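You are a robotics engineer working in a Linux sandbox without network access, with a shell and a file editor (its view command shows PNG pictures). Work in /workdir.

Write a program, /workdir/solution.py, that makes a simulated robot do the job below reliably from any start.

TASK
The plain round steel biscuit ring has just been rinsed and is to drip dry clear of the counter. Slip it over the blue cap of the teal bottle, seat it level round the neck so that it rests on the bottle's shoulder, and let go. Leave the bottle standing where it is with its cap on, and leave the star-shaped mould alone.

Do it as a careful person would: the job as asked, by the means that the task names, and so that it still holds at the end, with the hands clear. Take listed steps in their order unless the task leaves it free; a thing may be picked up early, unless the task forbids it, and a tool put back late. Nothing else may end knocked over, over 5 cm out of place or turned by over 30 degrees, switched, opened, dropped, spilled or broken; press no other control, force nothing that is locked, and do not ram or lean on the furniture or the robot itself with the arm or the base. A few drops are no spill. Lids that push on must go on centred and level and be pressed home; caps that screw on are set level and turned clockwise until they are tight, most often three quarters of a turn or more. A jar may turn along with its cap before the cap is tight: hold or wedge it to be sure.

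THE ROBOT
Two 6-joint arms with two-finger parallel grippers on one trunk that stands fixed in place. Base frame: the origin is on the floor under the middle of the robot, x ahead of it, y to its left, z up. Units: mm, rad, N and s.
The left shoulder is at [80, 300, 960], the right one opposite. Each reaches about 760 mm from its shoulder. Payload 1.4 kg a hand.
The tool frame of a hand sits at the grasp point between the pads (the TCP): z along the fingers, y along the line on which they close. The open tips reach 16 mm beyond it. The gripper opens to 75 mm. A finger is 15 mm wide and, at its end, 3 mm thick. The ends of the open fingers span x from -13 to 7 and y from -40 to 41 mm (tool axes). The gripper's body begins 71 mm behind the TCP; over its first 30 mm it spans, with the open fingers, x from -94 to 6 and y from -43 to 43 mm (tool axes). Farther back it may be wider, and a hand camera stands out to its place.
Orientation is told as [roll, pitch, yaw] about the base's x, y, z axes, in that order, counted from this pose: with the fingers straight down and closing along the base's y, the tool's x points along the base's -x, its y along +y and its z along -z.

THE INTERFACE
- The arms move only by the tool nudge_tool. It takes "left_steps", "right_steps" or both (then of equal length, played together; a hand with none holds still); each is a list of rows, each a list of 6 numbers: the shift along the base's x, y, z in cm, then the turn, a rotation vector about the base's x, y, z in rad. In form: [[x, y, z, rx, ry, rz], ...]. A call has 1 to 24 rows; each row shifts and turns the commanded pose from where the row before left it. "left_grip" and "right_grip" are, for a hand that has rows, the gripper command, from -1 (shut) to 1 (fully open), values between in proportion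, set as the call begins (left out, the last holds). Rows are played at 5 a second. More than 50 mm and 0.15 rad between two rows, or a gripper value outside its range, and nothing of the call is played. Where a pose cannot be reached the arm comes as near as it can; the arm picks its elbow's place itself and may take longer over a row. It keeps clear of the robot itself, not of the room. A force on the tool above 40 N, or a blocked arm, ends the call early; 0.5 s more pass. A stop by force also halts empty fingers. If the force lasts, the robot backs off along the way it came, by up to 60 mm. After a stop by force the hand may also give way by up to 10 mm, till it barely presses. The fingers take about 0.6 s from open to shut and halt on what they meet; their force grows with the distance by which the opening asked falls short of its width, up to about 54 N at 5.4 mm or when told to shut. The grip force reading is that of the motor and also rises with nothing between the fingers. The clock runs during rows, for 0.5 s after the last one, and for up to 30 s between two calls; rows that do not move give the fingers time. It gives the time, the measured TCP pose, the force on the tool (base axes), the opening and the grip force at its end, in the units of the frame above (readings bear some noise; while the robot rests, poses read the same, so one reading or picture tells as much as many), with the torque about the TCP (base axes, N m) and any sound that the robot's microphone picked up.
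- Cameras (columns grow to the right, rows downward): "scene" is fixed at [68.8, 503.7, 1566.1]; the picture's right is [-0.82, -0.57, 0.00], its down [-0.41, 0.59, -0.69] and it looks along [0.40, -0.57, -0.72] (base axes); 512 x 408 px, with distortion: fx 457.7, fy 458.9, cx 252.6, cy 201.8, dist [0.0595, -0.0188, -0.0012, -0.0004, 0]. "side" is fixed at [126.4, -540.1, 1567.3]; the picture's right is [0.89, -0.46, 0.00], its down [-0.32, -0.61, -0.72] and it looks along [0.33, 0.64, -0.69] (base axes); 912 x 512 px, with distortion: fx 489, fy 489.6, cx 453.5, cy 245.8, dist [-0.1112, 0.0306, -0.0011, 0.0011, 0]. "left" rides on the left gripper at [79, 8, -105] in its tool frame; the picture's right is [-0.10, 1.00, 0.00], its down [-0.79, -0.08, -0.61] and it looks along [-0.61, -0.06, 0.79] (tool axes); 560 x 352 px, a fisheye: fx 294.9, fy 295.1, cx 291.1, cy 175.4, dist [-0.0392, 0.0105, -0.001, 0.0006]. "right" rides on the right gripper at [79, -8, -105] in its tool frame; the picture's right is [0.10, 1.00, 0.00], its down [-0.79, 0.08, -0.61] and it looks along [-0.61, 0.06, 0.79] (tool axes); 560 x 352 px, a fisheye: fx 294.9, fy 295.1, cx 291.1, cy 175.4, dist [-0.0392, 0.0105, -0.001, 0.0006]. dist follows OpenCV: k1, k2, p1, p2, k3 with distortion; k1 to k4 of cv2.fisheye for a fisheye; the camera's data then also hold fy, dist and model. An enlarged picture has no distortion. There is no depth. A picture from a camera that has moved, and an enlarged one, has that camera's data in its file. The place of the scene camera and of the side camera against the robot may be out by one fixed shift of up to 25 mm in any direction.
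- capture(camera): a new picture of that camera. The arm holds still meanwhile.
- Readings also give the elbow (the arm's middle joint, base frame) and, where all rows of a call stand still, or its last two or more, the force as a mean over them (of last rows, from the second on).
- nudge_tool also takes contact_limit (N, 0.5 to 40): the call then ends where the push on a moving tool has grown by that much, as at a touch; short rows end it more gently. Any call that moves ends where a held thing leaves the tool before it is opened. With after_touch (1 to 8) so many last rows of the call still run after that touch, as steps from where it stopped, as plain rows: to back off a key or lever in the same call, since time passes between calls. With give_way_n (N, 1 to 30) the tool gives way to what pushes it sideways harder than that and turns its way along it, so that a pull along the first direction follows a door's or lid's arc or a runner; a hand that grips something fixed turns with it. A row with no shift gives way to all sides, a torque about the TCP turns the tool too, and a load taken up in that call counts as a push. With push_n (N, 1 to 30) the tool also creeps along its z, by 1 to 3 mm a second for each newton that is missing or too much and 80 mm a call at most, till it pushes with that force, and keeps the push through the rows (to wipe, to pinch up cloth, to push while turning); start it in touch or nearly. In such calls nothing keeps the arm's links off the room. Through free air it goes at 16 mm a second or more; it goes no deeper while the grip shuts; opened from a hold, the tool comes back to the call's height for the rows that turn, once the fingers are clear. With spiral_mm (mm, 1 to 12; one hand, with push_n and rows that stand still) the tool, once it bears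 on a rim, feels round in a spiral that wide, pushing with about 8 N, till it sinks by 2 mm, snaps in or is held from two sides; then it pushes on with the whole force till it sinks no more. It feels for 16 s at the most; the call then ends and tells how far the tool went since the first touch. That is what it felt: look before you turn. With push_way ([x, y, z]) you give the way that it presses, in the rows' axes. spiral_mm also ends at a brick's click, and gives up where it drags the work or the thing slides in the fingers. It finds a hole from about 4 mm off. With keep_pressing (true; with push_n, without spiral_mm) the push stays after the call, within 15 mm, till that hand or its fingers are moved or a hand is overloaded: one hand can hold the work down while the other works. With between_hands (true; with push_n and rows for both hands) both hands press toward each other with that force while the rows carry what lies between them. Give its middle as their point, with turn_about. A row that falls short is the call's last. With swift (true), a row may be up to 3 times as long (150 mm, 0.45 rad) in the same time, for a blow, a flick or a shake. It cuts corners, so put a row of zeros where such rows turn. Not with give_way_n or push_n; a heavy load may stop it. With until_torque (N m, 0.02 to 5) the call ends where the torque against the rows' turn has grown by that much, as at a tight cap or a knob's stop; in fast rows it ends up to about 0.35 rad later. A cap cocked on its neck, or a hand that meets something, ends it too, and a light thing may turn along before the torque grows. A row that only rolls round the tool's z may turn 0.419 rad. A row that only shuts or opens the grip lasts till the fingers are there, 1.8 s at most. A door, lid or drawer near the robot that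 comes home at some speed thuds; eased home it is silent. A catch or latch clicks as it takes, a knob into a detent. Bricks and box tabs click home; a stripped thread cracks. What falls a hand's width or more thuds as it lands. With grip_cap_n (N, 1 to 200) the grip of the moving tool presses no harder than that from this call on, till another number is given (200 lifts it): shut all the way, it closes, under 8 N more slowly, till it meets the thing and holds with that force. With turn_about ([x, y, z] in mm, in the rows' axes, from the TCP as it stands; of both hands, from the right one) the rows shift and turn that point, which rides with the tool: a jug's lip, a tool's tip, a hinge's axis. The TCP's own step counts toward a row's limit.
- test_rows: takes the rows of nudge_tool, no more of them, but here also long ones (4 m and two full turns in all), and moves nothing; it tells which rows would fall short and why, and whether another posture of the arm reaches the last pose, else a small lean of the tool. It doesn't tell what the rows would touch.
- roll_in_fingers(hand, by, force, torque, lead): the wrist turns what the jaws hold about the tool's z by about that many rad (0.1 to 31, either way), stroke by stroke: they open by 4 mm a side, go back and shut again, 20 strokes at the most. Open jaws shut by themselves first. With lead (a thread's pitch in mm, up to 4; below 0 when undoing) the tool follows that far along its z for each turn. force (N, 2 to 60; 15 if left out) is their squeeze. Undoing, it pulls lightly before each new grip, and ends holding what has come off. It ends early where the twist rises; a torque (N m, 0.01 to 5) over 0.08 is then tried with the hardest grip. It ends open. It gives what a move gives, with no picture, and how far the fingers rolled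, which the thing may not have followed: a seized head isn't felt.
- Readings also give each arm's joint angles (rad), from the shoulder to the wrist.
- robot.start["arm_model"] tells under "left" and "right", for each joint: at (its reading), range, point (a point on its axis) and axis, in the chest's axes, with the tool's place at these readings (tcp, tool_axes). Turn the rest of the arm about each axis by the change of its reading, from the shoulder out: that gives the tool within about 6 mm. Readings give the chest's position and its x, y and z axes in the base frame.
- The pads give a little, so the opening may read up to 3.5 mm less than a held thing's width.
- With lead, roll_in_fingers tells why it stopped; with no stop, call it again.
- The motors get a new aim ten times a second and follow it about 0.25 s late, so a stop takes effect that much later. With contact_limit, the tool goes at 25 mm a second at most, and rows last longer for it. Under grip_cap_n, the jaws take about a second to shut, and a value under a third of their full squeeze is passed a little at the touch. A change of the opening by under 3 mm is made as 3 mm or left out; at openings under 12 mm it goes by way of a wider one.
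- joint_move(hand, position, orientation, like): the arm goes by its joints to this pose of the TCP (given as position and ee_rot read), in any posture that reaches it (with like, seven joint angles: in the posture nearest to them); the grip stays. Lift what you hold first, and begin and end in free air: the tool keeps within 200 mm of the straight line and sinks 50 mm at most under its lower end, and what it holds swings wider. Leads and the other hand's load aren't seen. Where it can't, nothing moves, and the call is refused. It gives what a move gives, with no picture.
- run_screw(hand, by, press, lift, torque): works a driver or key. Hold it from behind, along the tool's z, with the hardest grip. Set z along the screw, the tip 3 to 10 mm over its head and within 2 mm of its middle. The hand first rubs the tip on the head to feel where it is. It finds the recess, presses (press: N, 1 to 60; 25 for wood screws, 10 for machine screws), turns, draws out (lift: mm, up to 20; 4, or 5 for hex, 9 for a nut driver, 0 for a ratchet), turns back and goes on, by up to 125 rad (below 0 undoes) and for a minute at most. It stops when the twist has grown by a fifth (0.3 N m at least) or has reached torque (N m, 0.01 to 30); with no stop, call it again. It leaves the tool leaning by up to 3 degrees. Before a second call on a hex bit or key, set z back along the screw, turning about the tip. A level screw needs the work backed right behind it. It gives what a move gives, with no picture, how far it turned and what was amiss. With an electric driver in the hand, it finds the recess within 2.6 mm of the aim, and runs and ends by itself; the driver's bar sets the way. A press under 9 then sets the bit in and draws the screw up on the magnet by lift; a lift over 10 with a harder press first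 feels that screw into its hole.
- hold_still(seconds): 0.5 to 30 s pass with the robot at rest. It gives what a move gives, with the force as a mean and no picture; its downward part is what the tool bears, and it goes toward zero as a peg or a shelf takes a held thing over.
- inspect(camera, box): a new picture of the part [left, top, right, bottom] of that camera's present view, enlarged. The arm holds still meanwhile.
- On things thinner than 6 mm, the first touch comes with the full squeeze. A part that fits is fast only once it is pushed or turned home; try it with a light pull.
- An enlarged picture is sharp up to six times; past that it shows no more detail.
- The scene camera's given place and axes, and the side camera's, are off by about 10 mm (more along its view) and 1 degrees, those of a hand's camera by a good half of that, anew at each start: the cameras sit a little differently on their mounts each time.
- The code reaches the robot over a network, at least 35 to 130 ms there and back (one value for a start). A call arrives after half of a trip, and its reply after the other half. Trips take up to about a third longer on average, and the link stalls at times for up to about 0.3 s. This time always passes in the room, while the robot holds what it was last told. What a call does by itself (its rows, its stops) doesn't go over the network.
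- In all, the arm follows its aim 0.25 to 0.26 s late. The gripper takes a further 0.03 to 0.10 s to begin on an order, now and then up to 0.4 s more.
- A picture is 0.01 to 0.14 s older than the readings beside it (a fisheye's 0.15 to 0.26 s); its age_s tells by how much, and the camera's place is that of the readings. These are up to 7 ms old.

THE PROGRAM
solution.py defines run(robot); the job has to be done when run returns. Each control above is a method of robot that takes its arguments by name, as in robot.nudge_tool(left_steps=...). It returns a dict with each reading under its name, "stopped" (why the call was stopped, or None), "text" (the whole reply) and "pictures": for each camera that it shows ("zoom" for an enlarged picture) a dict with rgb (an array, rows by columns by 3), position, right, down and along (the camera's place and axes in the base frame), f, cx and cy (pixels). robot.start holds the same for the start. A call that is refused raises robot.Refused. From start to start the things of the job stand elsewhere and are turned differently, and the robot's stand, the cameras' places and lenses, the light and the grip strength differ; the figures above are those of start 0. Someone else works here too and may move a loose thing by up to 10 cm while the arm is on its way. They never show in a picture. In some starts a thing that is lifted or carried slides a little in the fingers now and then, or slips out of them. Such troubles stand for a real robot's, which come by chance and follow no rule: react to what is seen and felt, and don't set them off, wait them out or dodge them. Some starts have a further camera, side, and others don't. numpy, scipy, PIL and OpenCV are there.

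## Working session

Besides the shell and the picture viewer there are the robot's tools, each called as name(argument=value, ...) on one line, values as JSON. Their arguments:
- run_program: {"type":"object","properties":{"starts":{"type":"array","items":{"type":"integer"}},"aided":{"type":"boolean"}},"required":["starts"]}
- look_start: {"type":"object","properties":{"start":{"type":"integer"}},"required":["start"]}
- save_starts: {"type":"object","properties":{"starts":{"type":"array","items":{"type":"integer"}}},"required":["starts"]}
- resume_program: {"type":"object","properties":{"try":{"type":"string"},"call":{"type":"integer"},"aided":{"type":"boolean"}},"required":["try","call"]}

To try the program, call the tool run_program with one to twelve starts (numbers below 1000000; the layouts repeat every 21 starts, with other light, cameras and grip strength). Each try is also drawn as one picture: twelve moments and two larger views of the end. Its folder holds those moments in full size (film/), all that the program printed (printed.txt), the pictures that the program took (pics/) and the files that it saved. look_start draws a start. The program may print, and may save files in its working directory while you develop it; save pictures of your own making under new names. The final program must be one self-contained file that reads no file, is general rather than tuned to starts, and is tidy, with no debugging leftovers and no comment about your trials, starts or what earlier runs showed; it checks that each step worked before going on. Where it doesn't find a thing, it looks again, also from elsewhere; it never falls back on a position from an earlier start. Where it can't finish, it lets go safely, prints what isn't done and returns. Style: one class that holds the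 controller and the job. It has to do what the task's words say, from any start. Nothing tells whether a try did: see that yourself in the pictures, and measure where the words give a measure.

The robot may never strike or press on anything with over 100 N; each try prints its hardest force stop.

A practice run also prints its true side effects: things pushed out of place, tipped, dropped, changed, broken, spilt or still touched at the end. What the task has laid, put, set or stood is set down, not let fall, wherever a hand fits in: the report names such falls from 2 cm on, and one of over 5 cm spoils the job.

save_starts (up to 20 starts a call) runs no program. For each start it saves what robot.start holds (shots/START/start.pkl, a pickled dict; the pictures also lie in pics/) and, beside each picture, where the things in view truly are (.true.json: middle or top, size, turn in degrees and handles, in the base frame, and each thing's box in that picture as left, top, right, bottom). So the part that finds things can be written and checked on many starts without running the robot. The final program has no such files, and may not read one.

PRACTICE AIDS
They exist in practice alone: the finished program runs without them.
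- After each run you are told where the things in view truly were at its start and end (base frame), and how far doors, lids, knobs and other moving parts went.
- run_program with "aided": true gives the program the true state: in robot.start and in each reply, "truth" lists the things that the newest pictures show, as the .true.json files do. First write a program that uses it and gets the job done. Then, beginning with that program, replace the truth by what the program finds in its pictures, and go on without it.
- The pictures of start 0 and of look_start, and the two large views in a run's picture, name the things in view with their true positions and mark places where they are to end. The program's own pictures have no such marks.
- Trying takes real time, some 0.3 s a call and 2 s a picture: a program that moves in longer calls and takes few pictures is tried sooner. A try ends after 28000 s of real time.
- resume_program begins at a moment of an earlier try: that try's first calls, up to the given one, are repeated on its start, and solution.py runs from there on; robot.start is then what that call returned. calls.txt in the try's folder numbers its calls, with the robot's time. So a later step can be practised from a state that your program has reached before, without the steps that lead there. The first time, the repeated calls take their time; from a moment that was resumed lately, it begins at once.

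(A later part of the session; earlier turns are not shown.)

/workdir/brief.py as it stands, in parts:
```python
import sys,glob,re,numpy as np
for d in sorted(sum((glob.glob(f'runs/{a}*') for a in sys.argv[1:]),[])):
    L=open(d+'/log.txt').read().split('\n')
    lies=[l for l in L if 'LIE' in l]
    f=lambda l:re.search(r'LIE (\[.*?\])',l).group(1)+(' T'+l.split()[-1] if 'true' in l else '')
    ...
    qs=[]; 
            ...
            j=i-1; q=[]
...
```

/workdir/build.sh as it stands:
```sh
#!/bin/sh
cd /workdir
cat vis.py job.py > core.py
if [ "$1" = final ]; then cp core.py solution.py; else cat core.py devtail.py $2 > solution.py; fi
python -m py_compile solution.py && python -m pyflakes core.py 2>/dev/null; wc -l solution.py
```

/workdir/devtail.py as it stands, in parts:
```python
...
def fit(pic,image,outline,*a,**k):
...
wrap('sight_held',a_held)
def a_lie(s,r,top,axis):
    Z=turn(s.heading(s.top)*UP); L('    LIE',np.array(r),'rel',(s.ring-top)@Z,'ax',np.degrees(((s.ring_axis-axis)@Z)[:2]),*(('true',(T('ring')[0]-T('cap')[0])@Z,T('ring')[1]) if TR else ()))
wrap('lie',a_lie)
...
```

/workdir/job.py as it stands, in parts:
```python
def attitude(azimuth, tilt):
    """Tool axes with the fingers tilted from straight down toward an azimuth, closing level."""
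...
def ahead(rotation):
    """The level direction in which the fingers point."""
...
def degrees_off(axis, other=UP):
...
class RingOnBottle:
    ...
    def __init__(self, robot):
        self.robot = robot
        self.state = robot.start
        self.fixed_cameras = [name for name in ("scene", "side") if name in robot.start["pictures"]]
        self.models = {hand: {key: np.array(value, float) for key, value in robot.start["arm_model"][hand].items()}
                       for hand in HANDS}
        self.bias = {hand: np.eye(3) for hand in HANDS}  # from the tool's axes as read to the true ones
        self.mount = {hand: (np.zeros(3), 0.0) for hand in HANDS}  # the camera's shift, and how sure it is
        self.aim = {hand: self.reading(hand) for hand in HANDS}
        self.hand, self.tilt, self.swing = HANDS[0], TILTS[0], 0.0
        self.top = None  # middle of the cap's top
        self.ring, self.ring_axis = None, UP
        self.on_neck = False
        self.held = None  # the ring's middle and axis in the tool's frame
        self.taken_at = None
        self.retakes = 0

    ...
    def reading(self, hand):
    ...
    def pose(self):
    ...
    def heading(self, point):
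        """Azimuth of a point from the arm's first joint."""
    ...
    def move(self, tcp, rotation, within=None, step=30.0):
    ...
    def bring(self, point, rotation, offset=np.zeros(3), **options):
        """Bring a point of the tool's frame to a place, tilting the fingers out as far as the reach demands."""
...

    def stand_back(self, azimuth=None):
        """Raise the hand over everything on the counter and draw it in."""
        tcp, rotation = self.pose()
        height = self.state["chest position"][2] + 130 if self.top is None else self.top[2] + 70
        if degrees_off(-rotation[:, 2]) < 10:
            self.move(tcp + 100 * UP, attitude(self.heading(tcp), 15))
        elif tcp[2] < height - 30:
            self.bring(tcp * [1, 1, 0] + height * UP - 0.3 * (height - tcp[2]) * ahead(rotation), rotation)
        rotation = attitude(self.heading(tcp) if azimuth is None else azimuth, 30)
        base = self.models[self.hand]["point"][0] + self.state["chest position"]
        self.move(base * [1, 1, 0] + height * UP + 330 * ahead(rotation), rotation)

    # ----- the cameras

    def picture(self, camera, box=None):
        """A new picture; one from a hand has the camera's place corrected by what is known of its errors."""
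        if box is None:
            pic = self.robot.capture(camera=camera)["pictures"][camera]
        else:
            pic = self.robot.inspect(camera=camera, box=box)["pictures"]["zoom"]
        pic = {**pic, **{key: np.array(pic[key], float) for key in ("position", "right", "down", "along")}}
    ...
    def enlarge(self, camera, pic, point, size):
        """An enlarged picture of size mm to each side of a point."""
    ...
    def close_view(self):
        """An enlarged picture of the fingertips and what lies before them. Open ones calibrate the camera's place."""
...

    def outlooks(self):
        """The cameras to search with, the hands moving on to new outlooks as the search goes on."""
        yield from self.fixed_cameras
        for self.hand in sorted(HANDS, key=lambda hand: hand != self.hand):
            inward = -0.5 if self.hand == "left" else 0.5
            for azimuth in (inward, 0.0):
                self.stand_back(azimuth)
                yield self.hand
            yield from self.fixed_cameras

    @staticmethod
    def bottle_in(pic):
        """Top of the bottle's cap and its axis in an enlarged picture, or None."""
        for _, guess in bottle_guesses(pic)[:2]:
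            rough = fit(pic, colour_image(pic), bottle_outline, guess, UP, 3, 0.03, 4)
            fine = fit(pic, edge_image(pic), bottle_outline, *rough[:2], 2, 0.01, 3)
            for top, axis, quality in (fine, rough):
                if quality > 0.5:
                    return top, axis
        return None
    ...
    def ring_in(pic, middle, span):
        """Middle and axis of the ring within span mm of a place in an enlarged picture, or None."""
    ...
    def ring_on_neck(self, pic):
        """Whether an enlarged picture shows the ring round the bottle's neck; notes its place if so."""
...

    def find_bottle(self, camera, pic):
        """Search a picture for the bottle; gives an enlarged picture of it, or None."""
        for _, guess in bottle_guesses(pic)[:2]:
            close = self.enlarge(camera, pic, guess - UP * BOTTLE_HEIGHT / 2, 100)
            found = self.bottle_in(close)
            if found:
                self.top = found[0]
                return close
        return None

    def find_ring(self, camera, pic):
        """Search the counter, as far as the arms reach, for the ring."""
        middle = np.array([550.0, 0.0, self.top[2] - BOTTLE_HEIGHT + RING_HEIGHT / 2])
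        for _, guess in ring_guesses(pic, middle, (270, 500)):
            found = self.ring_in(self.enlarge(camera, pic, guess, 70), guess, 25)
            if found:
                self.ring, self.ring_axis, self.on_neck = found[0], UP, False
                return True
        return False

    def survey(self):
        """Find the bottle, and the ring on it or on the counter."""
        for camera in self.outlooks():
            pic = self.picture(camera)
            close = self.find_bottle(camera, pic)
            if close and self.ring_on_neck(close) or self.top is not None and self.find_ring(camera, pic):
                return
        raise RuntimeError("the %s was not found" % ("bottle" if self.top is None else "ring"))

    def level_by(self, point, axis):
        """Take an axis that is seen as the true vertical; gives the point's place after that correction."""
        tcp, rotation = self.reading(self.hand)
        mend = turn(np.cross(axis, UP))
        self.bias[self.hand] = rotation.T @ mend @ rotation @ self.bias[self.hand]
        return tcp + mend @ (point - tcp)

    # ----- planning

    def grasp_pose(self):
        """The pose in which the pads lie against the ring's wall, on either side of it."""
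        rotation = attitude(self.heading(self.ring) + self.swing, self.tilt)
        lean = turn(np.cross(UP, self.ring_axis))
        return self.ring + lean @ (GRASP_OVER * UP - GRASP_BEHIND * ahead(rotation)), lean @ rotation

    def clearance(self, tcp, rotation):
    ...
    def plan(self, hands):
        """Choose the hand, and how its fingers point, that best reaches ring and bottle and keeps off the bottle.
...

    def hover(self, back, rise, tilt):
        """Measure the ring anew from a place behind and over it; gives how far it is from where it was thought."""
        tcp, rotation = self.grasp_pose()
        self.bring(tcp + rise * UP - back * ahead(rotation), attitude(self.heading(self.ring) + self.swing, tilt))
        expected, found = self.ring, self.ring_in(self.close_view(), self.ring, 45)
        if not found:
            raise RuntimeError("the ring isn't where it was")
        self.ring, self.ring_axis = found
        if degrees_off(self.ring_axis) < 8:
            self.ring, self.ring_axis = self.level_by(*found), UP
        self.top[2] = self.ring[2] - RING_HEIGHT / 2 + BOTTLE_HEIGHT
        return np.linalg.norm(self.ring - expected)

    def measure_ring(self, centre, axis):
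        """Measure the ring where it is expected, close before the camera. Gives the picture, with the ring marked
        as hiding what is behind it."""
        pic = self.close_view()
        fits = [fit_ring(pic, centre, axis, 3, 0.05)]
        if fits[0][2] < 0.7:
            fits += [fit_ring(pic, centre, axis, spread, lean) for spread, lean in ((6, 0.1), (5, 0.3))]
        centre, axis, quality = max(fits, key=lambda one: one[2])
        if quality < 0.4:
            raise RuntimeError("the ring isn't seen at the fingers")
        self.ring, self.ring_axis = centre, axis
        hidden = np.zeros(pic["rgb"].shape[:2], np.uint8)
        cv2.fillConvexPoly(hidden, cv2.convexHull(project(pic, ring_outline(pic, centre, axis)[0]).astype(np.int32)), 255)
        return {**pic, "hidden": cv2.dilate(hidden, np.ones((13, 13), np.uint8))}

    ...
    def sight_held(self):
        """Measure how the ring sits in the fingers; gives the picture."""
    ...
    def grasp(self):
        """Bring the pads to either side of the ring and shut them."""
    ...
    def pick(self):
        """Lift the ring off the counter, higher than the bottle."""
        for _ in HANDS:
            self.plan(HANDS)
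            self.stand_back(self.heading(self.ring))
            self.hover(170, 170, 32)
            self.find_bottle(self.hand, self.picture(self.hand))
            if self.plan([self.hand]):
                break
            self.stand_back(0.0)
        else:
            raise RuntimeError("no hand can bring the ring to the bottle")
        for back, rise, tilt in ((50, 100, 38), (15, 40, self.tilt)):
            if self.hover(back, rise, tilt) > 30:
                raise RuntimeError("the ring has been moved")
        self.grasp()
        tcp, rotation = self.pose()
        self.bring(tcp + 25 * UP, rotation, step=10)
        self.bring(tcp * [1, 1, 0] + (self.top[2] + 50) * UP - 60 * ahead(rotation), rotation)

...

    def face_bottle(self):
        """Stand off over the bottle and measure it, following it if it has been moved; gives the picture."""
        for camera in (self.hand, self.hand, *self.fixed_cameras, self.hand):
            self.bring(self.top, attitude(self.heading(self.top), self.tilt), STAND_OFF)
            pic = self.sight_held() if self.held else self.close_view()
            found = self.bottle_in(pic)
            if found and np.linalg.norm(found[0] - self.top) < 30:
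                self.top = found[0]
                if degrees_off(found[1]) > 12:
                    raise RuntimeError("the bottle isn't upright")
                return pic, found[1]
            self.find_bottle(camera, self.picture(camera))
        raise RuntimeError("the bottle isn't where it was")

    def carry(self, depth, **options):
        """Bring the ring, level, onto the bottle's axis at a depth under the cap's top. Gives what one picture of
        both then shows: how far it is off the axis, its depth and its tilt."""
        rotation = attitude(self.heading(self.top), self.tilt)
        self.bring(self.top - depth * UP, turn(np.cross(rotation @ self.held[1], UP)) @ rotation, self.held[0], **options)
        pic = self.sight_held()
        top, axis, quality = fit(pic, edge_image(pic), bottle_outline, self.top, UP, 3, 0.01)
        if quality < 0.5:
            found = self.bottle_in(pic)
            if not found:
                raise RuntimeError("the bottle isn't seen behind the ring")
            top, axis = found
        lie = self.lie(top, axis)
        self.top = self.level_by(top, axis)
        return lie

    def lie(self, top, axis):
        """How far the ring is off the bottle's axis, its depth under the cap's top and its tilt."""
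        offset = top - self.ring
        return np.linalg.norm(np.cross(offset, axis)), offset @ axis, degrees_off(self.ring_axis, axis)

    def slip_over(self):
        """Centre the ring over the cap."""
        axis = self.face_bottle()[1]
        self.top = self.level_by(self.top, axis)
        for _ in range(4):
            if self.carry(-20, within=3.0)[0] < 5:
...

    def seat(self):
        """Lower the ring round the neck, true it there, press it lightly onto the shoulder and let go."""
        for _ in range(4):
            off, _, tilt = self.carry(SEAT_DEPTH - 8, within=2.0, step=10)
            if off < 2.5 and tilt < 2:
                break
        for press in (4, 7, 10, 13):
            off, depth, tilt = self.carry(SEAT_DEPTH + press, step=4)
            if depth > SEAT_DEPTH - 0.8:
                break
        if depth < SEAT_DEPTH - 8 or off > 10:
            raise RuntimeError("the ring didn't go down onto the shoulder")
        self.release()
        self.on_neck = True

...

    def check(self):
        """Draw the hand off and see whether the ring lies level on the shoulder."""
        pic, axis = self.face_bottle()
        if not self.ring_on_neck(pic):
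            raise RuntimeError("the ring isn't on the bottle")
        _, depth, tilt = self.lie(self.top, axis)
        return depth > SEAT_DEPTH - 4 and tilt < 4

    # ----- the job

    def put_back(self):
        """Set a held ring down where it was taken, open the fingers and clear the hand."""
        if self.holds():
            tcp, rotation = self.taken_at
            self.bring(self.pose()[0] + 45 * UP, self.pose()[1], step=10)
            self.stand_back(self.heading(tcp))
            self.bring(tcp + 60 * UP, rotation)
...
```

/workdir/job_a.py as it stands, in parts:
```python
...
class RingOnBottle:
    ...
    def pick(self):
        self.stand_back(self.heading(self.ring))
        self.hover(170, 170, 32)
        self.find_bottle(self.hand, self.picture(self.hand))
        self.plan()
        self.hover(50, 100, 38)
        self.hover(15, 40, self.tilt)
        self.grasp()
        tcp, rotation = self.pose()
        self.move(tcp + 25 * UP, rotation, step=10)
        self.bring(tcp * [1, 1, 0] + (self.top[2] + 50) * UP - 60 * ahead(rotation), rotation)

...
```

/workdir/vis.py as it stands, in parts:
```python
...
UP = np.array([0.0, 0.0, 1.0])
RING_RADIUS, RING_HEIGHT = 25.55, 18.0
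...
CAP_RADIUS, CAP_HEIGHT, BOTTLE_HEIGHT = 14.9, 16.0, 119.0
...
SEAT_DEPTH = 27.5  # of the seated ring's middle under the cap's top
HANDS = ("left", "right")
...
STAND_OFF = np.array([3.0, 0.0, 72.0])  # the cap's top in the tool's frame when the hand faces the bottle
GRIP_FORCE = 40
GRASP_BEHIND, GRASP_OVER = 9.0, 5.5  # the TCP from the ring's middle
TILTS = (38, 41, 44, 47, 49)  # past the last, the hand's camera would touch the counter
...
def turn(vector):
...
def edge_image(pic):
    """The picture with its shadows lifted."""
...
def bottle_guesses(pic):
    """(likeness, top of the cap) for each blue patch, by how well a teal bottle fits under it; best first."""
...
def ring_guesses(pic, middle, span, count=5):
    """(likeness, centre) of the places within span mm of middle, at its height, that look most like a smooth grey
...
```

```bash
cd /workdir && python brief.py 014 | grep -v Setback; for s in 15 16; do echo == $s; sed -n '/pick t/,/PRINT/p' runs/014_start$s/log.txt | awk '/PRINT/{exit}1' | grep -v " to \[" | cut -c1-150; done
```

```text
014_start10 left 41 12 True | n 4 [ 1.2 27.4  0.5] T0 [ 0.7 27.4  1.5] T2 | held [ 9.8 -0.1 -6.3] [ 9.1 -0.2 -6.1] minq 0.67 finger 0.96 1 retakes 0
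014_start11 left 38 0 True | n 4 [ 0.1 27.8  0.3] T0 [ 0.5 27.4  0.3] T1 | held [ 8.9 -0.  -6.2] [ 9.1 -0.  -6.2] minq 0.64 finger 0.95 1 retakes 0
014_start12 left 41 0 True | n 4 [ 0.8 26.8  0.4] T0 [ 1.2 27.3  0.3] T0 | held [ 9.5  0.  -6.1] [ 8.9 -0.2 -6.1] minq 0.65 finger 0.91 2 retakes 0
014_start13 left 38 0 True | n 4 [ 1.4 27.4  0.2] T0 [ 0.6 27.3  1.1] T1 | held [ 8.1  0.2 -6.3] [ 7.7  0.  -8.6] minq 0.66 finger 0.88 6 retakes 0
014_start14 left 41 12 True | n 4 [ 0.8 27.9  0. ] T0 [ 1.6 27.1  0.8] T1 | held [ 8.5  0.3 -6.3] [ 8.6  0.2 -6.2] minq 0.66 finger 0.94 1 retakes 0
014_start15 left 38 0 True | n 0 | held   minq 0 finger 0.96 2 retakes 0
       PRINT Not done: the ring isn't seated on the bottle.
014_start16 right 44 0 True | n 0 | held   minq 0 finger 0.96 1 retakes 0
       PRINT Not done: the ring isn't seated on the bottle.
014_start17 left 41 12 True | n 5 [ 1.4 27.3  0.2] T0 [ 1.5 27.3  2.4] T2 | held [ 7.9  0.  -6.1] [ 7.4  0.4 -5.8] minq 0.71 finger 0.92 2 retakes 0
014_start18 left 38 12 True | n 5 [ 1.7 27.2  0.6] T1 [ 1.7 26.7  2.2] T2 | held [ 9.9  0.2 -6.7] [ 9.6  0.4 -6.3] minq 0.67 finger 0.96 3 retakes 0
014_start19 left 38 12 True | n 8 [ 0.8 27.1  0.1] T0 [ 1.6 27.   0.4] T0 | held [ 9.  -0.1 -6.1] [ 7.9  0.3 -4. ] minq 0.71 finger 0.94 6 retakes 1
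014_start20 left 41 12 True | n 4 [ 1.7 27.3  0.2] T0 [ 0.6 27.6  1.8] T2 | held [10.5  0.1 -7. ] [  9.8  -0.  -12.6] minq 0.71 finger 0.93 3 retakes 0
== 15
[3] pick t=0.0
plan left 38 0 True
[3] stand_back t=0.0
[7]  pic#3 left zoom camoff [  78.9    7.5 -105. ] true ring [590. -10. 909.] cap [ 530.  120. 1019.]
    fit None [ 453.    73.2 1051.7] ax [-42.   24.5] q 0.86
    fit ring [616.8  -2.4 870.9] err [ 26.8   7.6 -38.1] ax [-1.5  0.7] true 0 q 0.54
      -> q 0.16
    fit ring [601.1  -8.5 875.7] err [ 11.1   1.5 -33.3] ax [44.8 -6.9] true 0 q 0.59
      -> q 0.18
== 16
[3] pick t=0.0
plan right 44 0 True
[3] stand_back t=0.0
[7]  pic#3 right zoom camoff [  79.6   -7.3 -104.2] true ring [ 640. -110.  909.] cap [ 580.   20. 1019.]
    fit None [ 444.9 -186.5 1100.5] ax [-46.8 -13.8] q 0.96
    fit ring [ 609.9 -131.   925.8] err [-30.1 -21.   16.8] ax [-1.5  2. ] true 0 q 0.43
      -> q 0.19
    fit ring [ 614.2 -135.1  924.6] err [-25.8 -25.1  15.6] ax [-0.1 31.1] true 0 q 0.53
      -> q 0.16
```

```bash
cd /workdir && for s in 15 16; do sed -n '1,/pick t/p' runs/014_start$s/log.txt | cut -c1-130; done; python show.py 014_start15:1,2,3 014_start16:1,2,3
```

```text
[0] survey t=0.0
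[1]  pic#0 scene  true ring [590. -10. 909.] cap [ 530.  120. 1019.]
[2]  pic#1 scene zoom true ring [590. -10. 909.] cap [ 530.  120. 1019.]
    fit cap [551.6 138.6 969.4] err [ 21.6  18.6 -49.6] ax [-0.1  1.6] true 0 q 0.80
    fit cap [548.1 130.8 975.6] err [ 18.1  10.8 -43.4] ax [0.1 1.7] true 0 q 0.75
    fit ring [546.6 136.2 954.2] err [-43.4 146.2  45.2] ax [-3.3  1.4] true 0 q 0.33
      -> q 0.17
    fit ring [546.4 133.6 955.9] err [-43.6 143.6  46.9] ax [-8.3  3.4] true 0 q 0.38
      -> q 0.11
[3]  pic#2 scene zoom true ring [590. -10. 909.] cap [ 530.  120. 1019.]
    fit ring [605.6  -8.1 872.6] err [ 15.6   1.9 -36.4] ax [-0.2  1.5] true 0 q 0.71
      -> q 0.71
    fit ring [605.4  -8.5 872.9] err [ 15.4   1.5 -36.1] ax [-0.2  1.5] true 0 q 0.71
      -> q 0.71
[3] pick t=0.0
[0] survey t=0.0
[1]  pic#0 scene  true ring [ 640. -110.  909.] cap [ 580.   20. 1019.]
[2]  pic#1 scene zoom true ring [ 640. -110.  909.] cap [ 580.   20. 1019.]
    fit cap [ 572.9    7.7 1017.5] err [ -7.1 -12.3  -1.5] ax [0.7 0.8] true 0 q 0.68
    fit cap [ 568.1    1.2 1025.8] err [-11.9 -18.8   6.8] ax [1.1 1.1] true 0 q 0.82
    fit ring [ 564.6    9.4 1002.3] err [-75.4 119.4  93.3] ax [-1.6  1.8] true 0 q 0.35
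      -> q 0.35
    fit ring [ 569.5    2.  1004.2] err [-70.5 112.   95.2] ax [0.6 4.1] true 0 q 0.36
      -> q 0.36
[3]  pic#2 scene zoom true ring [ 640. -110.  909.] cap [ 580.   20. 1019.]
    fit ring [ 623.1 -133.9  925.6] err [-16.9 -23.9  16.6] ax [1.  1.1] true 0 q 0.78
      -> q 0.78
    fit ring [ 623.1 -133.9  925.6] err [-16.9 -23.9  16.6] ax [1.  1.1] true 0 q 0.78
      -> q 0.78
[3] pick t=0.0
```

View /workdir/pics/z.png

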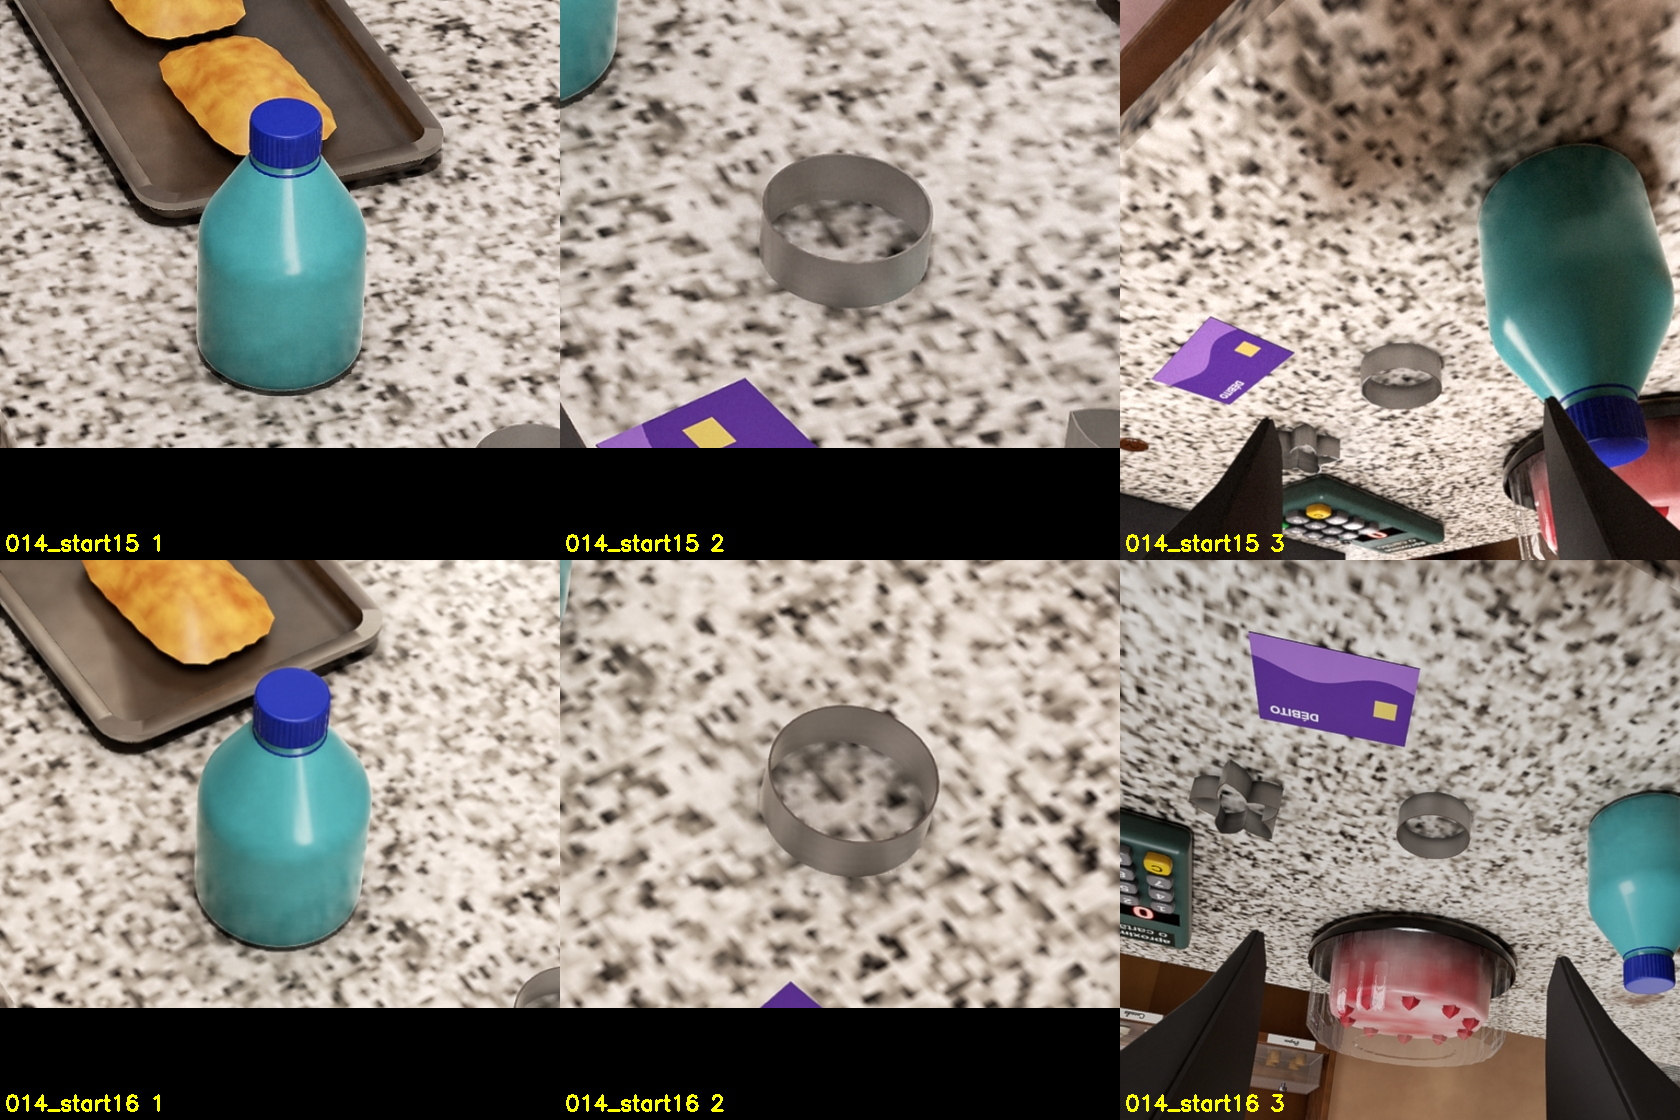

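```bash
cd /workdir && python - <<'EOF'
s=open('job.py').read()
def cut(a,b,new):
    global s
    i=s.index(a); j=s.index(b,i); s=s[:i]+new+s[j:]
cut('    def outlooks(self):','    @staticmethod\n    def bottle_in','')
cut('    def find_bottle(self','    # ----- planning','''    def find_bottle(self, camera, pic):
        """Search a picture for the bottle; gives an enlarged picture of it, or None."""
        for _, guess in bottle_guesses(pic)[:2]:
            close = self.enlarge(camera, pic, guess - UP * BOTTLE_HEIGHT / 2, 100)
            found = self.bottle_in(close)
            if found:
                self.top, self.bottle_axis = found
                return close
        return None

    def find_ring(self, camera, pic):
        """Search the counter, as far as the arms reach, for the ring."""
        level = self.top - (BOTTLE_HEIGHT - RING_HEIGHT / 2) * UP
        for _, guess in ring_guesses(pic, level * UP + WORK_MIDDLE, WORK_SPAN):
            found = self.ring_in(self.enlarge(camera, pic, guess, 70), guess, 25)
            if found:
                (self.ring, self.ring_axis), self.on_neck = found, False
                return True
        return False

    def search(self, camera):
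        """Whether a camera shows the bottle, and the ring on it or on the counter."""
        pic = self.picture(camera)
        close = self.find_bottle(camera, pic)
        return bool(close) and (self.ring_on_neck(close) or self.find_ring(camera, pic))

    def survey(self):
        """Find bottle and ring, roughly with a fixed camera and then with the hand that can best do the job."""
        if any(self.search(camera) for camera in self.fixed_cameras):
            self.plan(HANDS)
        trouble = "the ring and the bottle were not both found"
        for self.hand in sorted(HANDS, key=lambda hand: hand != self.hand):
            toward = self.heading(WORK_MIDDLE if self.ring is None else (self.ring + self.top) / 2)
            for azimuth in (toward, toward + 0.3, toward - 0.3):
                self.stand_back(azimuth)
                self.close_view()
                if self.search(self.hand):
                    self.level_by(self.bottle_axis)
                    if self.plan([self.hand]):
                        return
                    trouble = "no hand can bring the ring to the bottle"
                    break
            self.stand_back()
        raise RuntimeError(trouble)

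    def level_by(self, axis):
        """Take an axis that the hand's camera has seen as the true vertical, and correct all places by that."""
        if degrees_off(axis) > 12:
            raise RuntimeError("the bottle isn't upright")
        tcp, rotation = self.reading(self.hand)
        mend = turn(np.cross(axis, UP))
        self.bias[self.hand] = rotation.T @ mend @ rotation @ self.bias[self.hand]
        self.top, self.ring = tcp + mend @ (self.top - tcp), tcp + mend @ (self.ring - tcp)
        self.bottle_axis, self.ring_axis = mend @ self.bottle_axis, mend @ self.ring_axis

''')
cut('    def stand_back(self','    # ----- the cameras','''    def stand_back(self, azimuth=0.0):
        """Raise the hand over everything on the counter and draw it in."""
        tcp, rotation = self.pose()
        height = self.state["chest position"][2] + 130
        if self.top is not None:
            height = max(height, self.top[2] + 70)
        if degrees_off(-rotation[:, 2]) < 10:
            self.move(tcp + 100 * UP, attitude(self.heading(tcp), 15))
        elif tcp[2] < height - 40:
            self.bring(tcp * [1, 1, 0] + height * UP - 0.3 * (height - tcp[2]) * ahead(rotation), rotation)
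        rotation = attitude(azimuth, 30)
        base = self.models[self.hand]["point"][0] + self.state["chest position"]
        self.move(base * [1, 1, 0] + height * UP + 330 * ahead(rotation), rotation)

''')
cut('    def hover(self','    def measure_ring','''    def hover(self, back, rise, tilt):
        """Measure the ring anew from a place behind and over it."""
        tcp, rotation = self.grasp_pose()
        self.bring(tcp + rise * UP - back * ahead(rotation), attitude(self.heading(self.ring) + self.swing, tilt))
        found = self.ring_in(self.close_view(), self.ring, 45)
        if not found or np.linalg.norm(found[0] - self.ring) > 35:
            raise RuntimeError("the ring isn't where it was")
        self.ring, self.ring_axis = found
        if degrees_off(self.ring_axis) < 5:
            self.level_by(self.ring_axis)

''')
cut('        for _ in HANDS:\n            self.plan(HANDS)','        self.grasp()\n        tcp, rotation = self.pose()\n        self.bring(tcp + 25','''        self.hover(50, 100, 38)
        self.hover(15, 40, self.tilt)
''')
cut('    def face_bottle(self','    def seat(self','''    def face_bottle(self):
        """Stand off over the bottle and measure it, following it if it has been moved; gives the picture."""
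        for camera in (self.hand, self.hand, *self.fixed_cameras, self.hand):
            self.bring(self.top, attitude(self.heading(self.top), self.tilt), STAND_OFF)
            pic = self.sight_held() if self.held else self.close_view()
            found = self.bottle_in(pic)
            if found and np.linalg.norm(found[0] - self.top) < 30:
                self.top, self.bottle_axis = found
                return pic
            height = self.top[2]
            self.find_bottle(camera, self.picture(camera))
            self.top[2] = max(height, self.top[2])
        raise RuntimeError("the bottle isn't where it was")

    def lie(self):
        """How far the ring is off the bottle's axis, its depth under the cap's top and its tilt."""
        offset, axis = self.top - self.ring, self.bottle_axis
        return np.linalg.norm(np.cross(offset, axis)), offset @ axis, degrees_off(self.ring_axis, axis)

    def carry(self, depth, **options):
        """Bring the ring, level, onto the bottle's axis at a depth under the cap's top; gives how it then lies."""
        self.level_by(self.bottle_axis)
        rotation = attitude(self.heading(self.top), self.tilt)
        self.bring(self.top - depth * UP, turn(np.cross(rotation @ self.held[1], UP)) @ rotation, self.held[0], **options)
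        pic = self.sight_held()
        *found, quality = fit(pic, edge_image(pic), bottle_outline, self.top, UP, 3, 0.01)
        if quality < 0.5:
            found = self.bottle_in(pic)
            if not found:
                raise RuntimeError("the bottle isn't seen behind the ring")
        self.top, self.bottle_axis = found
        return self.lie()

    def slip_over(self):
        """Centre the ring over the cap."""
        self.face_bottle()
        for _ in range(4):
            if self.carry(-20, within=3.0)[0] < 5:
                return
        raise RuntimeError("the ring couldn't be centred over the cap")

''')
cut('    def check(self','    # ----- the job','''    def check(self):
        """Draw the hand off, give the ring time to settle and see whether it lies level on the shoulder."""
        self.bring(self.top, attitude(self.heading(self.top), self.tilt), STAND_OFF)
        self.state = {**self.state, **self.robot.hold_still(seconds=5)}
        if not self.ring_on_neck(self.face_bottle()):
            raise RuntimeError("the ring isn't on the bottle")
        _, depth, tilt = self.lie()
        return depth > SEAT_DEPTH - 4 and tilt < 4

''')
s=s.replace("        self.top = None  # middle of the cap's top\n","        self.top, self.bottle_axis = None, UP  # top: the middle of the cap's top\n")
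open('job.py','w').write(s)
v=open('vis.py').read()
v=v.replace("GRIP_FORCE = 40\n","WORK_MIDDLE, WORK_SPAN = np.array([550.0, 0.0, 0.0]), (270, 500)  # what the two arms reach of a counter\nGRIP_FORCE = 40\n")
open('vis.py','w').write(v)
d=open('devtail.py').read()
d=d.replace("def a_lie(s,r,top,axis):\n","def a_lie(s,r):\n    top,axis=s.top,s.bottle_axis\n")
open('devtail.py','w').write(d)
EOF
./build.sh; for s in 011_start3 014_start13 014_start20 014_start19; do echo $s; grep -E "held|t=" runs/$s/log.txt | sed -n '/grasp/,$p' | tr -s ' ' | tr '\n' ';' | cut -c1-600; echo; done
```

```text
859 solution.py
011_start3
[13] grasp t=16.4; held [ 7.9 -0.2 -6.7] [-0.4 0.2];[21] slip_over t=29.4;[21] face_bottle t=29.4; held [ 8.7 -0. -13.2] [-0.3 -0.4]; held [ 8.7 -0.1 -13. ] [-0.2 -0.2]; held [ 8.9 -0.4 -13.1] [-0.3 -0.2];[31] seat t=41.8; held [ 8.9 -0. -13.1] [0.5 0.1]; held [ 8.7 -0.2 -13.4] [0.8 0. ];[37] release t=49.7;[38] check t=51.9;[38] face_bottle t=51.9;[40] stand_back t=53.7;

014_start13
[13] grasp t=17.5; held [ 8.1 0.2 -6.3] [ 0.1 -0.4];[25] slip_over t=35.6;[25] face_bottle t=35.6; held [ 7.9 0.3 -6.4] [ 0.1 -0.5]; held [ 7.4 0.4 -8.6] [-0.1 -0.4];[29] seat t=40.5; held [ 8. 0.4 -8.6] [-0.4 -0.2]; held [ 7.7 0. -8.6] [-0.2 -0.3];[33] release t=45.6;[34] check t=47.9;[34] face_bottle t=47.9;[36] stand_back t=49.7;

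014_start20
[13] grasp t=17.2; held [10.5 0.1 -7. ] [-0.4 0.1];[19] slip_over t=27.7;[19] face_bottle t=27.7; held [ 10. -0.1 -12.4] [1.4 0.9]; held [ 9.8 -0. -12.5] [1.4 0.9];[23] seat t=32.6; held [ 9.9 -0.1 -12.7] [1.5 0.5]; held [ 9.8 -0. -12.6] [1.6 0.6];[27] release t=37.7;[28] check t=39.9;[28] face_bottle t=39.9;[30] stand_back t=41.8;

014_start19
[13] grasp t=17.4; held [ 9. -0.1 -6.1] [-0.6 -0.3];[19] slip_over t=27.6;[19] face_bottle t=27.6; held [ 8.6 0.2 -13.6] [ 1. -0.1]; held [ 9. 0.2 -13.2] [ 1. -0.2];[23] seat t=32.4; held [ 9.2 0.1 -13.7] [ 1. -0.3]; held [ 9. 0.3 -13.5] [ 1.1 -0.3];[27] release t=37.5;[28] check t=39.8;[28] face_bottle t=39.8;[30] retake t=41.6;[32] grasp t=44.6; held [ 8. 0.3 -3.9] [ 0.1 -1.3];[41] seat t=56.5; held [ 7.8 0.4 -4.1] [ 0. -1.4]; held [ 7.9 0.3 -3.8] [-0.1 -1.3]; held [ 7.9 0.3 -4. ] [ 0.2 -1.3];[47] release t=63.1;[48] check t=65.3;[48] face_bottle t=65.3;[50] stand_back t=67.1;
```

run_program(starts=[15,16], aided=true)

```text
start 15: the program ran to its end; ended at 52 s after 33 calls; force stops 0; side effects: none; picture: runs/015_start15/film.png
truly, at the start (base frame, mm): round biscuit mould middle [590.0, -10.0, 909.0], turned -90.0 degrees; hand gel bottle middle [530.0, 120.0, 958.0], turned -90.0 degrees; coin middle [550.0, -250.0, 901.0], turned -90.0 degrees; fried pastel middle [582.0, 292.0, 916.0], turned -85.0 degrees; debit card middle [520.0, -100.0, 900.0], turned -78.0 degrees; pastel tray middle [580.0, 400.0, 907.0], turned -90.0 degrees; fried pastel middle [579.0, 400.0, 916.0], turned -87.0 degrees; lid middle [530.0, 120.0, 1011.0], turned -90.0 degrees; fried pastel middle [580.0, 509.0, 916.0], turned -88.0 degrees; star biscuit mould middle [630.0, -143.0, 909.0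], turned -90.0 degrees; terminal confirm key middle [707.0, -248.0, 931.0], slid to -0.0 (shut 0.0, open 4.0); terminal zero key middle [707.0, -220.0, 931.0], slid to -0.0 (shut 0.0, open 4.0); terminal clear key middle [707.0, -192.0, 931.0], slid to -0.0 (shut 0.0, open 4.0); cash drawer middle [646.0, -550.0, 941.0], slid to 0.0 (shut 0.0, open 272.0); terminal nine key middle [732.0, -248.0, 931.0], slid to -0.0 (shut 0.0, open 4.0); terminal eight key middle [732.0, -220.0, 931.0], slid to -0.0 (shut 0.0, open 4.0)
truly, at the end (base frame, mm): round biscuit mould middle [531.0, 120.0, 992.0], turned -93.0 degrees; hand gel bottle middle [531.0, 120.0, 958.0], turned -90.0 degrees; lid middle [531.0, 120.0, 1011.0], turned -90.0 degrees; coin middle [550.0, -250.0, 901.0], turned -90.0 degrees; fried pastel middle [582.0, 292.0, 916.0], turned -85.0 degrees; fried pastel middle [579.0, 400.0, 916.0], turned -87.0 degrees; pastel tray middle [580.0, 400.0, 907.0], turned -90.0 degrees; debit card middle [520.0, -100.0, 900.0], turned -78.0 degrees; fried pastel middle [580.0, 509.0, 916.0], turned -88.0 degrees; star biscuit mould middle [630.0, -143.0, 909.0], turned -90.0 degrees; terminal confirm key middle [707.0, -248.0, 931.0], slid to -0.0 (shut 0.0, open 4.0); terminal zero key middle [707.0, -220.0, 931.0], slid to -0.0 (shut 0.0, open 4.0); terminal clear key middle [707.0, -192.0, 931.0], slid to -0.0 (shut 0.0, open 4.0); cash drawer middle [646.0, -550.0, 941.0], slid to 0.0 (shut 0.0, open 272.0); terminal nine key middle [732.0, -248.0, 931.0], slid to -0.0 (shut 0.0, open 4.0); terminal eight key middle [732.0, -220.0, 931.0], slid to -0.0 (shut 0.0, open 4.0)
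truly, parts that move: terminal confirm key slides from 0 (shut) to 4 (open) mm: -0 at the start, -0 to -0 on the way, -0 at the end; terminal zero key slides from 0 (shut) to 4 (open) mm: -0 at the start, -0 to -0 on the way, -0 at the end; terminal clear key slides from 0 (shut) to 4 (open) mm: -0 at the start, -0 to -0 on the way, -0 at the end; cash drawer slides from 0 (shut) to 272 (open) mm: 0 at the start, 0 to 0 on the way, 0 at the end; terminal nine key slides from 0 (shut) to 4 (open) mm: -0 at the start, -0 to -0 on the way, -0 at the end; terminal eight key slides from 0 (shut) to 4 (open) mm: -0 at the start, -0 to -0 on the way, -0 at the end; terminal seven key slides from 0 (shut) to 4 (open) mm: -0 at the start, -0 to -0 on the way, -0 at the end; terminal four key slides from 0 (shut) to 4 (open) mm: -0 at the start, -0 to -0 on the way, -0 at the end
The ring rests level on the bottle's shoulder.

start 16: the program ran to its end; ended at 55 s after 34 calls; force stops 0; side effects: none; picture: runs/015_start16/film.png
truly, at the start (base frame, mm): round biscuit mould middle [640.0, -110.0, 909.0], turned -90.0 degrees; hand gel bottle middle [580.0, 20.0, 958.0], turned -90.0 degrees; debit card middle [570.0, -200.0, 900.0], turned -78.0 degrees; coin middle [600.0, -350.0, 901.0], turned -90.0 degrees; pastel tray middle [630.0, 300.0, 907.0], turned -90.0 degrees; fried pastel middle [629.0, 300.0, 916.0], turned -87.0 degrees; fried pastel middle [630.0, 409.0, 916.0], turned -88.0 degrees; fried pastel middle [632.0, 192.0, 916.0], turned -85.0 degrees; star biscuit mould middle [680.0, -243.0, 909.0], turned -90.0 degrees; lid middle [580.0, 20.0, 1011.0], turned -90.0 degrees; terminal clear key middle [757.0, -292.0, 931.0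], slid to -0.0 (shut 0.0, open 4.0); terminal zero key middle [757.0, -320.0, 931.0], slid to -0.0 (shut 0.0, open 4.0); terminal confirm key middle [757.0, -348.0, 931.0], slid to -0.0 (shut 0.0, open 4.0); warm display switch middle [579.0, 630.0, 945.0], turned to 0.0 degrees (shut 0.0, open 60.0); terminal seven key middle [782.0, -292.0, 931.0], slid to -0.0 (shut 0.0, open 4.0); terminal eight key middle [782.0, -320.0, 931.0], slid to -0.0 (shut 0.0, open 4.0)
truly, at the end (base frame, mm): round biscuit mould middle [580.0, 20.0, 992.0], turned -76.0 degrees; hand gel bottle middle [580.0, 20.0, 958.0], turned -90.0 degrees; pastel tray middle [630.0, 300.0, 907.0], turned -90.0 degrees; fried pastel middle [629.0, 300.0, 916.0], turned -87.0 degrees; fried pastel middle [630.0, 409.0, 916.0], turned -88.0 degrees; fried pastel middle [632.0, 192.0, 916.0], turned -85.0 degrees; debit card middle [570.0, -200.0, 900.0], turned -78.0 degrees; coin middle [600.0, -350.0, 901.0], turned -90.0 degrees; star biscuit mould middle [680.0, -243.0, 909.0], turned -90.0 degrees; lid middle [580.0, 20.0, 1011.0], turned -90.0 degrees; warm display switch middle [579.0, 630.0, 945.0], turned to 0.0 degrees (shut 0.0, open 60.0); terminal clear key middle [757.0, -292.0, 931.0], slid to -0.0 (shut 0.0, open 4.0); terminal zero key middle [757.0, -320.0, 931.0], slid to -0.0 (shut 0.0, open 4.0); terminal confirm key middle [757.0, -348.0, 931.0], slid to -0.0 (shut 0.0, open 4.0); terminal seven key middle [782.0, -292.0, 931.0], slid to -0.0 (shut 0.0, open 4.0); terminal eight key middle [782.0, -320.0, 931.0], slid to -0.0 (shut 0.0, open 4.0)
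truly, parts that move: terminal clear key slides from 0 (shut) to 4 (open) mm: -0 at the start, -0 to -0 on the way, -0 at the end; terminal zero key slides from 0 (shut) to 4 (open) mm: -0 at the start, -0 to -0 on the way, -0 at the end; terminal confirm key slides from 0 (shut) to 4 (open) mm: -0 at the start, -0 to -0 on the way, -0 at the end; warm display switch turns from 0 (shut) to 60 (open) degrees: 0 at the start, 0 to 0 on the way, 0 at the end; terminal seven key slides from 0 (shut) to 4 (open) mm: -0 at the start, -0 to -0 on the way, -0 at the end; terminal eight key slides from 0 (shut) to 4 (open) mm: -0 at the start, -0 to -0 on the way, -0 at the end; terminal four key slides from 0 (shut) to 4 (open) mm: -0 at the start, -0 to -0 on the way, -0 at the end
The ring rests level on the bottle's shoulder.
```

```bash
cd /workdir && python brief.py 015; sed -n '/stand_back/,/grasp t/p' runs/015_start15/log.txt | awk '/grasp t/{exit}1' | cut -c1-140; grep -il "left the tool" runs/*/*.txt; grep -h -B3 -A3 "left the tool" runs/008_start0/*.txt | cut -c1-260 | head -20
```

```text
015_start15 left 38 12 True | n 4 [ 2.2 27.4  0.1] T0 [ 2.4 26.9  1.6] T1 | held [ 9.3  0.1 -6.7] [  9.9   0.2 -11.4] minq 0.72 finger 0.9 3 retakes 0
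015_start16 right 47 0 True | n 4 [ 0.3 27.5  0.4] T0 [ 0.3 27.8  0.8] T1 | held [10.2 -0.2 -6.5] [10.6 -0.2 -6.6] minq 0.75 finger 0.96 1 retakes 0
[3] stand_back t=0.0
[4]  to [308.3 297.7 985.1] tilt 15.0 err [-1.8 -1.  -0.1] [-0.  -0.  -0.2] F [0.4, 0.6, -1.0] w 74.9
[5]  to [ 359.4  161.6 1089.8] tilt 30.0 err [-0.9  1.5 -1. ] [0.  0.1 0.1] F [-2.5, 2.3, -3.5] w 74.9
[6]  pic#3 left zoom camoff [  79.     7.6 -105.4] true ring [590. -10. 909.] cap [ 530.  120. 1019.]
    fit None [ 363.2  156.6 1090.9] ax [-45.1  21. ] q 0.89
[7]  pic#4 left  camoff [  79.     7.6 -105.4] true ring [590. -10. 909.] cap [ 530.  120. 1019.]
[8]  pic#5 left zoom camoff [  78.9    7.7 -105.4] true ring [590. -10. 909.] cap [ 530.  120. 1019.]
    fit cap [ 542.3  106.5 1042.2] err [ 12.3 -13.5  23.2] ax [-3.6  0.9] true 0 q 0.64
    fit cap [ 540.1  107.5 1042.8] err [ 10.1 -12.5  23.8] ax [-3.9  1. ] true 0 q 0.87
    fit ring [ 542.7  109.9 1018.7] err [-47.3 119.9 109.7] ax [3.3 4.4] true 0 q 0.37
      -> q 0.21
    fit ring [ 543.8  109.1 1024.9] err [-46.2 119.1 115.9] ax [20.5  7.4] true 0 q 0.47
      -> q 0.14
[9]  pic#6 left zoom camoff [  78.9    7.7 -105.4] true ring [590. -10. 909.] cap [ 530.  120. 1019.]
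    fit ring [603.4 -22.4 942.5] err [ 13.4 -12.4  33.5] ax [-4.1  0.7] true 0 q 0.55
      -> q 0.55
    fit ring [604.2 -22.9 942.1] err [ 14.2 -12.9  33.1] ax [-4.4  0.9] true 0 q 0.57
      -> q 0.57
    fit ring [606.8 -24.5 940.8] err [ 16.8 -14.5  31.8] ax [-4.8  1.4] true 0 q 0.65
      -> q 0.65
    fit ring [606.  -24.  941.2] err [ 16.  -14.   32.2] ax [-4.8  1.2] true 0 q 0.60
      -> q 0.60
    bias [ 0.6  3.9 -0.4] mount [-7.1 -3.9  1.6]
plan left 38 12 True
[9] pick t=8.1
[10]  to [ 540.3   -2.5 1026.5] tilt 38.0 err [-1.7  1.9 -3.9] [ 0.4  0.8 -0. ] F [-1.2, 2.3, -1.0] w 74.9
[11]  pic#7 left zoom camoff [  78.8    7.8 -105.3] true ring [590. -10. 909.] cap [ 530.  120. 1019.]
    fit None [ 538.9   -0.6 1022.6] ax [-43.1  15. ] q 0.81
    fit ring [591.3 -24.5 927.8] err [  1.3 -14.5  18.8] ax [-0.1  1.1] true 0 q 0.80
      -> q 0.80
    fit ring [591.4 -24.5 927.8] err [  1.4 -14.5  18.8] ax [-0.1  1.1] true 0 q 0.80
      -> q 0.80
    bias [-0.2  4.4  0.3] mount [-7.1 -3.9  1.6]
[12]  to [568.6 -14.7 972.8] tilt 38.0 err [-0.2 -1.3  0.3] [ 0.1 -0.1 -0.1] F [2.8, -2.3, 2.4] w 74.9
[13]  pic#8 left zoom camoff [  79.2    7.9 -105.2] true ring [590. -10. 909.] cap [ 530.  120. 1019.]
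    fit None [568.8 -15.9 972.7] ax [-42.6  15.4] q 0.90
    fit ring [593.1 -20.  926.5] err [  3.1 -10.   17.5] ax [-0.   0.3] true 0 q 0.82
      -> q 0.82
    fit ring [593.1 -20.  926.5] err [  3.1 -10.   17.5] ax [-0.   0.3] true 0 q 0.82
      -> q 0.82
    fit ring [568.6  23.7 926.7] err [-21.4  33.7  17.7] ax [ 2.  -0.5] true 0 q 0.43
      -> q 0.13
    bias [-0.4  4.5  0.5] mount [-7.2 -3.7  2.2]
runs/006_start0/printed.txt
```

```bash
cd /workdir; grep -n -B14 -A3 "left the tool" runs/006_start0/printed.txt | cut -c1-220; grep -n "" runs/006_start0/calls.txt | tail -30 | tr '\n' ';'; python show.py 015_start15:4,5,6 015_start16:4,5,6
```

```text
1-far_full 6.4 tcp [ 461.2   65.9 1091.4] ring [590.0, -10.0, 909.0] 0 cap [ 530.  120. 1011.] 0 w 75.1
2-far 6.4 tcp [ 461.2   65.9 1091.4] ring [590.0, -10.0, 909.0] 0 cap [ 530.  120. 1011.] 0 w 75.1
3-mid 8.2 tcp [ 534.9   20.8 1008.4] ring [590.0, -10.0, 909.0] 0 cap [ 530.  120. 1011.] 0 w 75.1
4-hover 10.6 tcp [572.1  -0.4 958.4] ring [590.0, -10.0, 909.0] 0 cap [ 530.  120. 1011.] 0 w 75.1
5-down 13.7 tcp [585.3  -7.5 918.8] ring [590.0, -10.0, 909.0] 0 cap [ 530.  120. 1011.] 0 w 75.1
6-grip 17.2 tcp [585.3  -8.1 918.2] ring [589.0, -12.0, 909.0] 0 cap [ 530.  120. 1011.] 0 w 51.0
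7:STOP stopped in row 5 (left hand): the held thing left the tool; the commanded pose is now the measured one
8-lift 20.4 tcp [ 555.2    9.9 1045.4] ring [534.0, 3.0, 910.0] 1 cap [ 530.  120. 1011.] 0 w 38.9
9-before 22.7 tcp [ 504.4  146.  1176.4] ring [534.0, 3.0, 909.0] 0 cap [ 530.  120. 1011.] 0 w 0.0
10-above 30.1 tcp [ 528.5  136.8 1158.6] ring [534.0, 3.0, 909.0] 0 cap [ 530.  120. 1011.] 0 w 0.0
23:23 22.7 s nudge_tool;24:24 22.8 s inspect;25:25 24.0 s nudge_tool;26:26 25.3 s nudge_tool;27:27 26.5 s nudge_tool;28:28 27.6 s nudge_tool;29:29 28.8 s nudge_tool;30:30 30.1 s nudge_tool;31:31 30.1 s inspect;32:32 34.9 s nudge_tool;33:33 37.5 s nudge_tool;34:34 40.0 s nudge_tool;35:35 42.2 s nudge_tool;36:36 44.7 s nudge_tool;37:37 47.1 s nudge_tool;38:38 47.2 s inspect;39:39 52.3 s nudge_tool;40:40 57.2 s nudge_tool;41:41 62.2 s nudge_tool;42:42 67.1 s nudge_tool;43:43 72.1 s nudge_tool;44:44 77.1 s nudge_tool;45:45 77.1 s inspect;46:46 82.1 s nudge_tool;47:47 82.2 s inspect;48:48 84.0 s nudge_tool;49:49 84.1 s inspect;50:50 86.0 s nudge_tool;51:51 86.0 s inspect;52:52 87.7 s nudge_tool;
```

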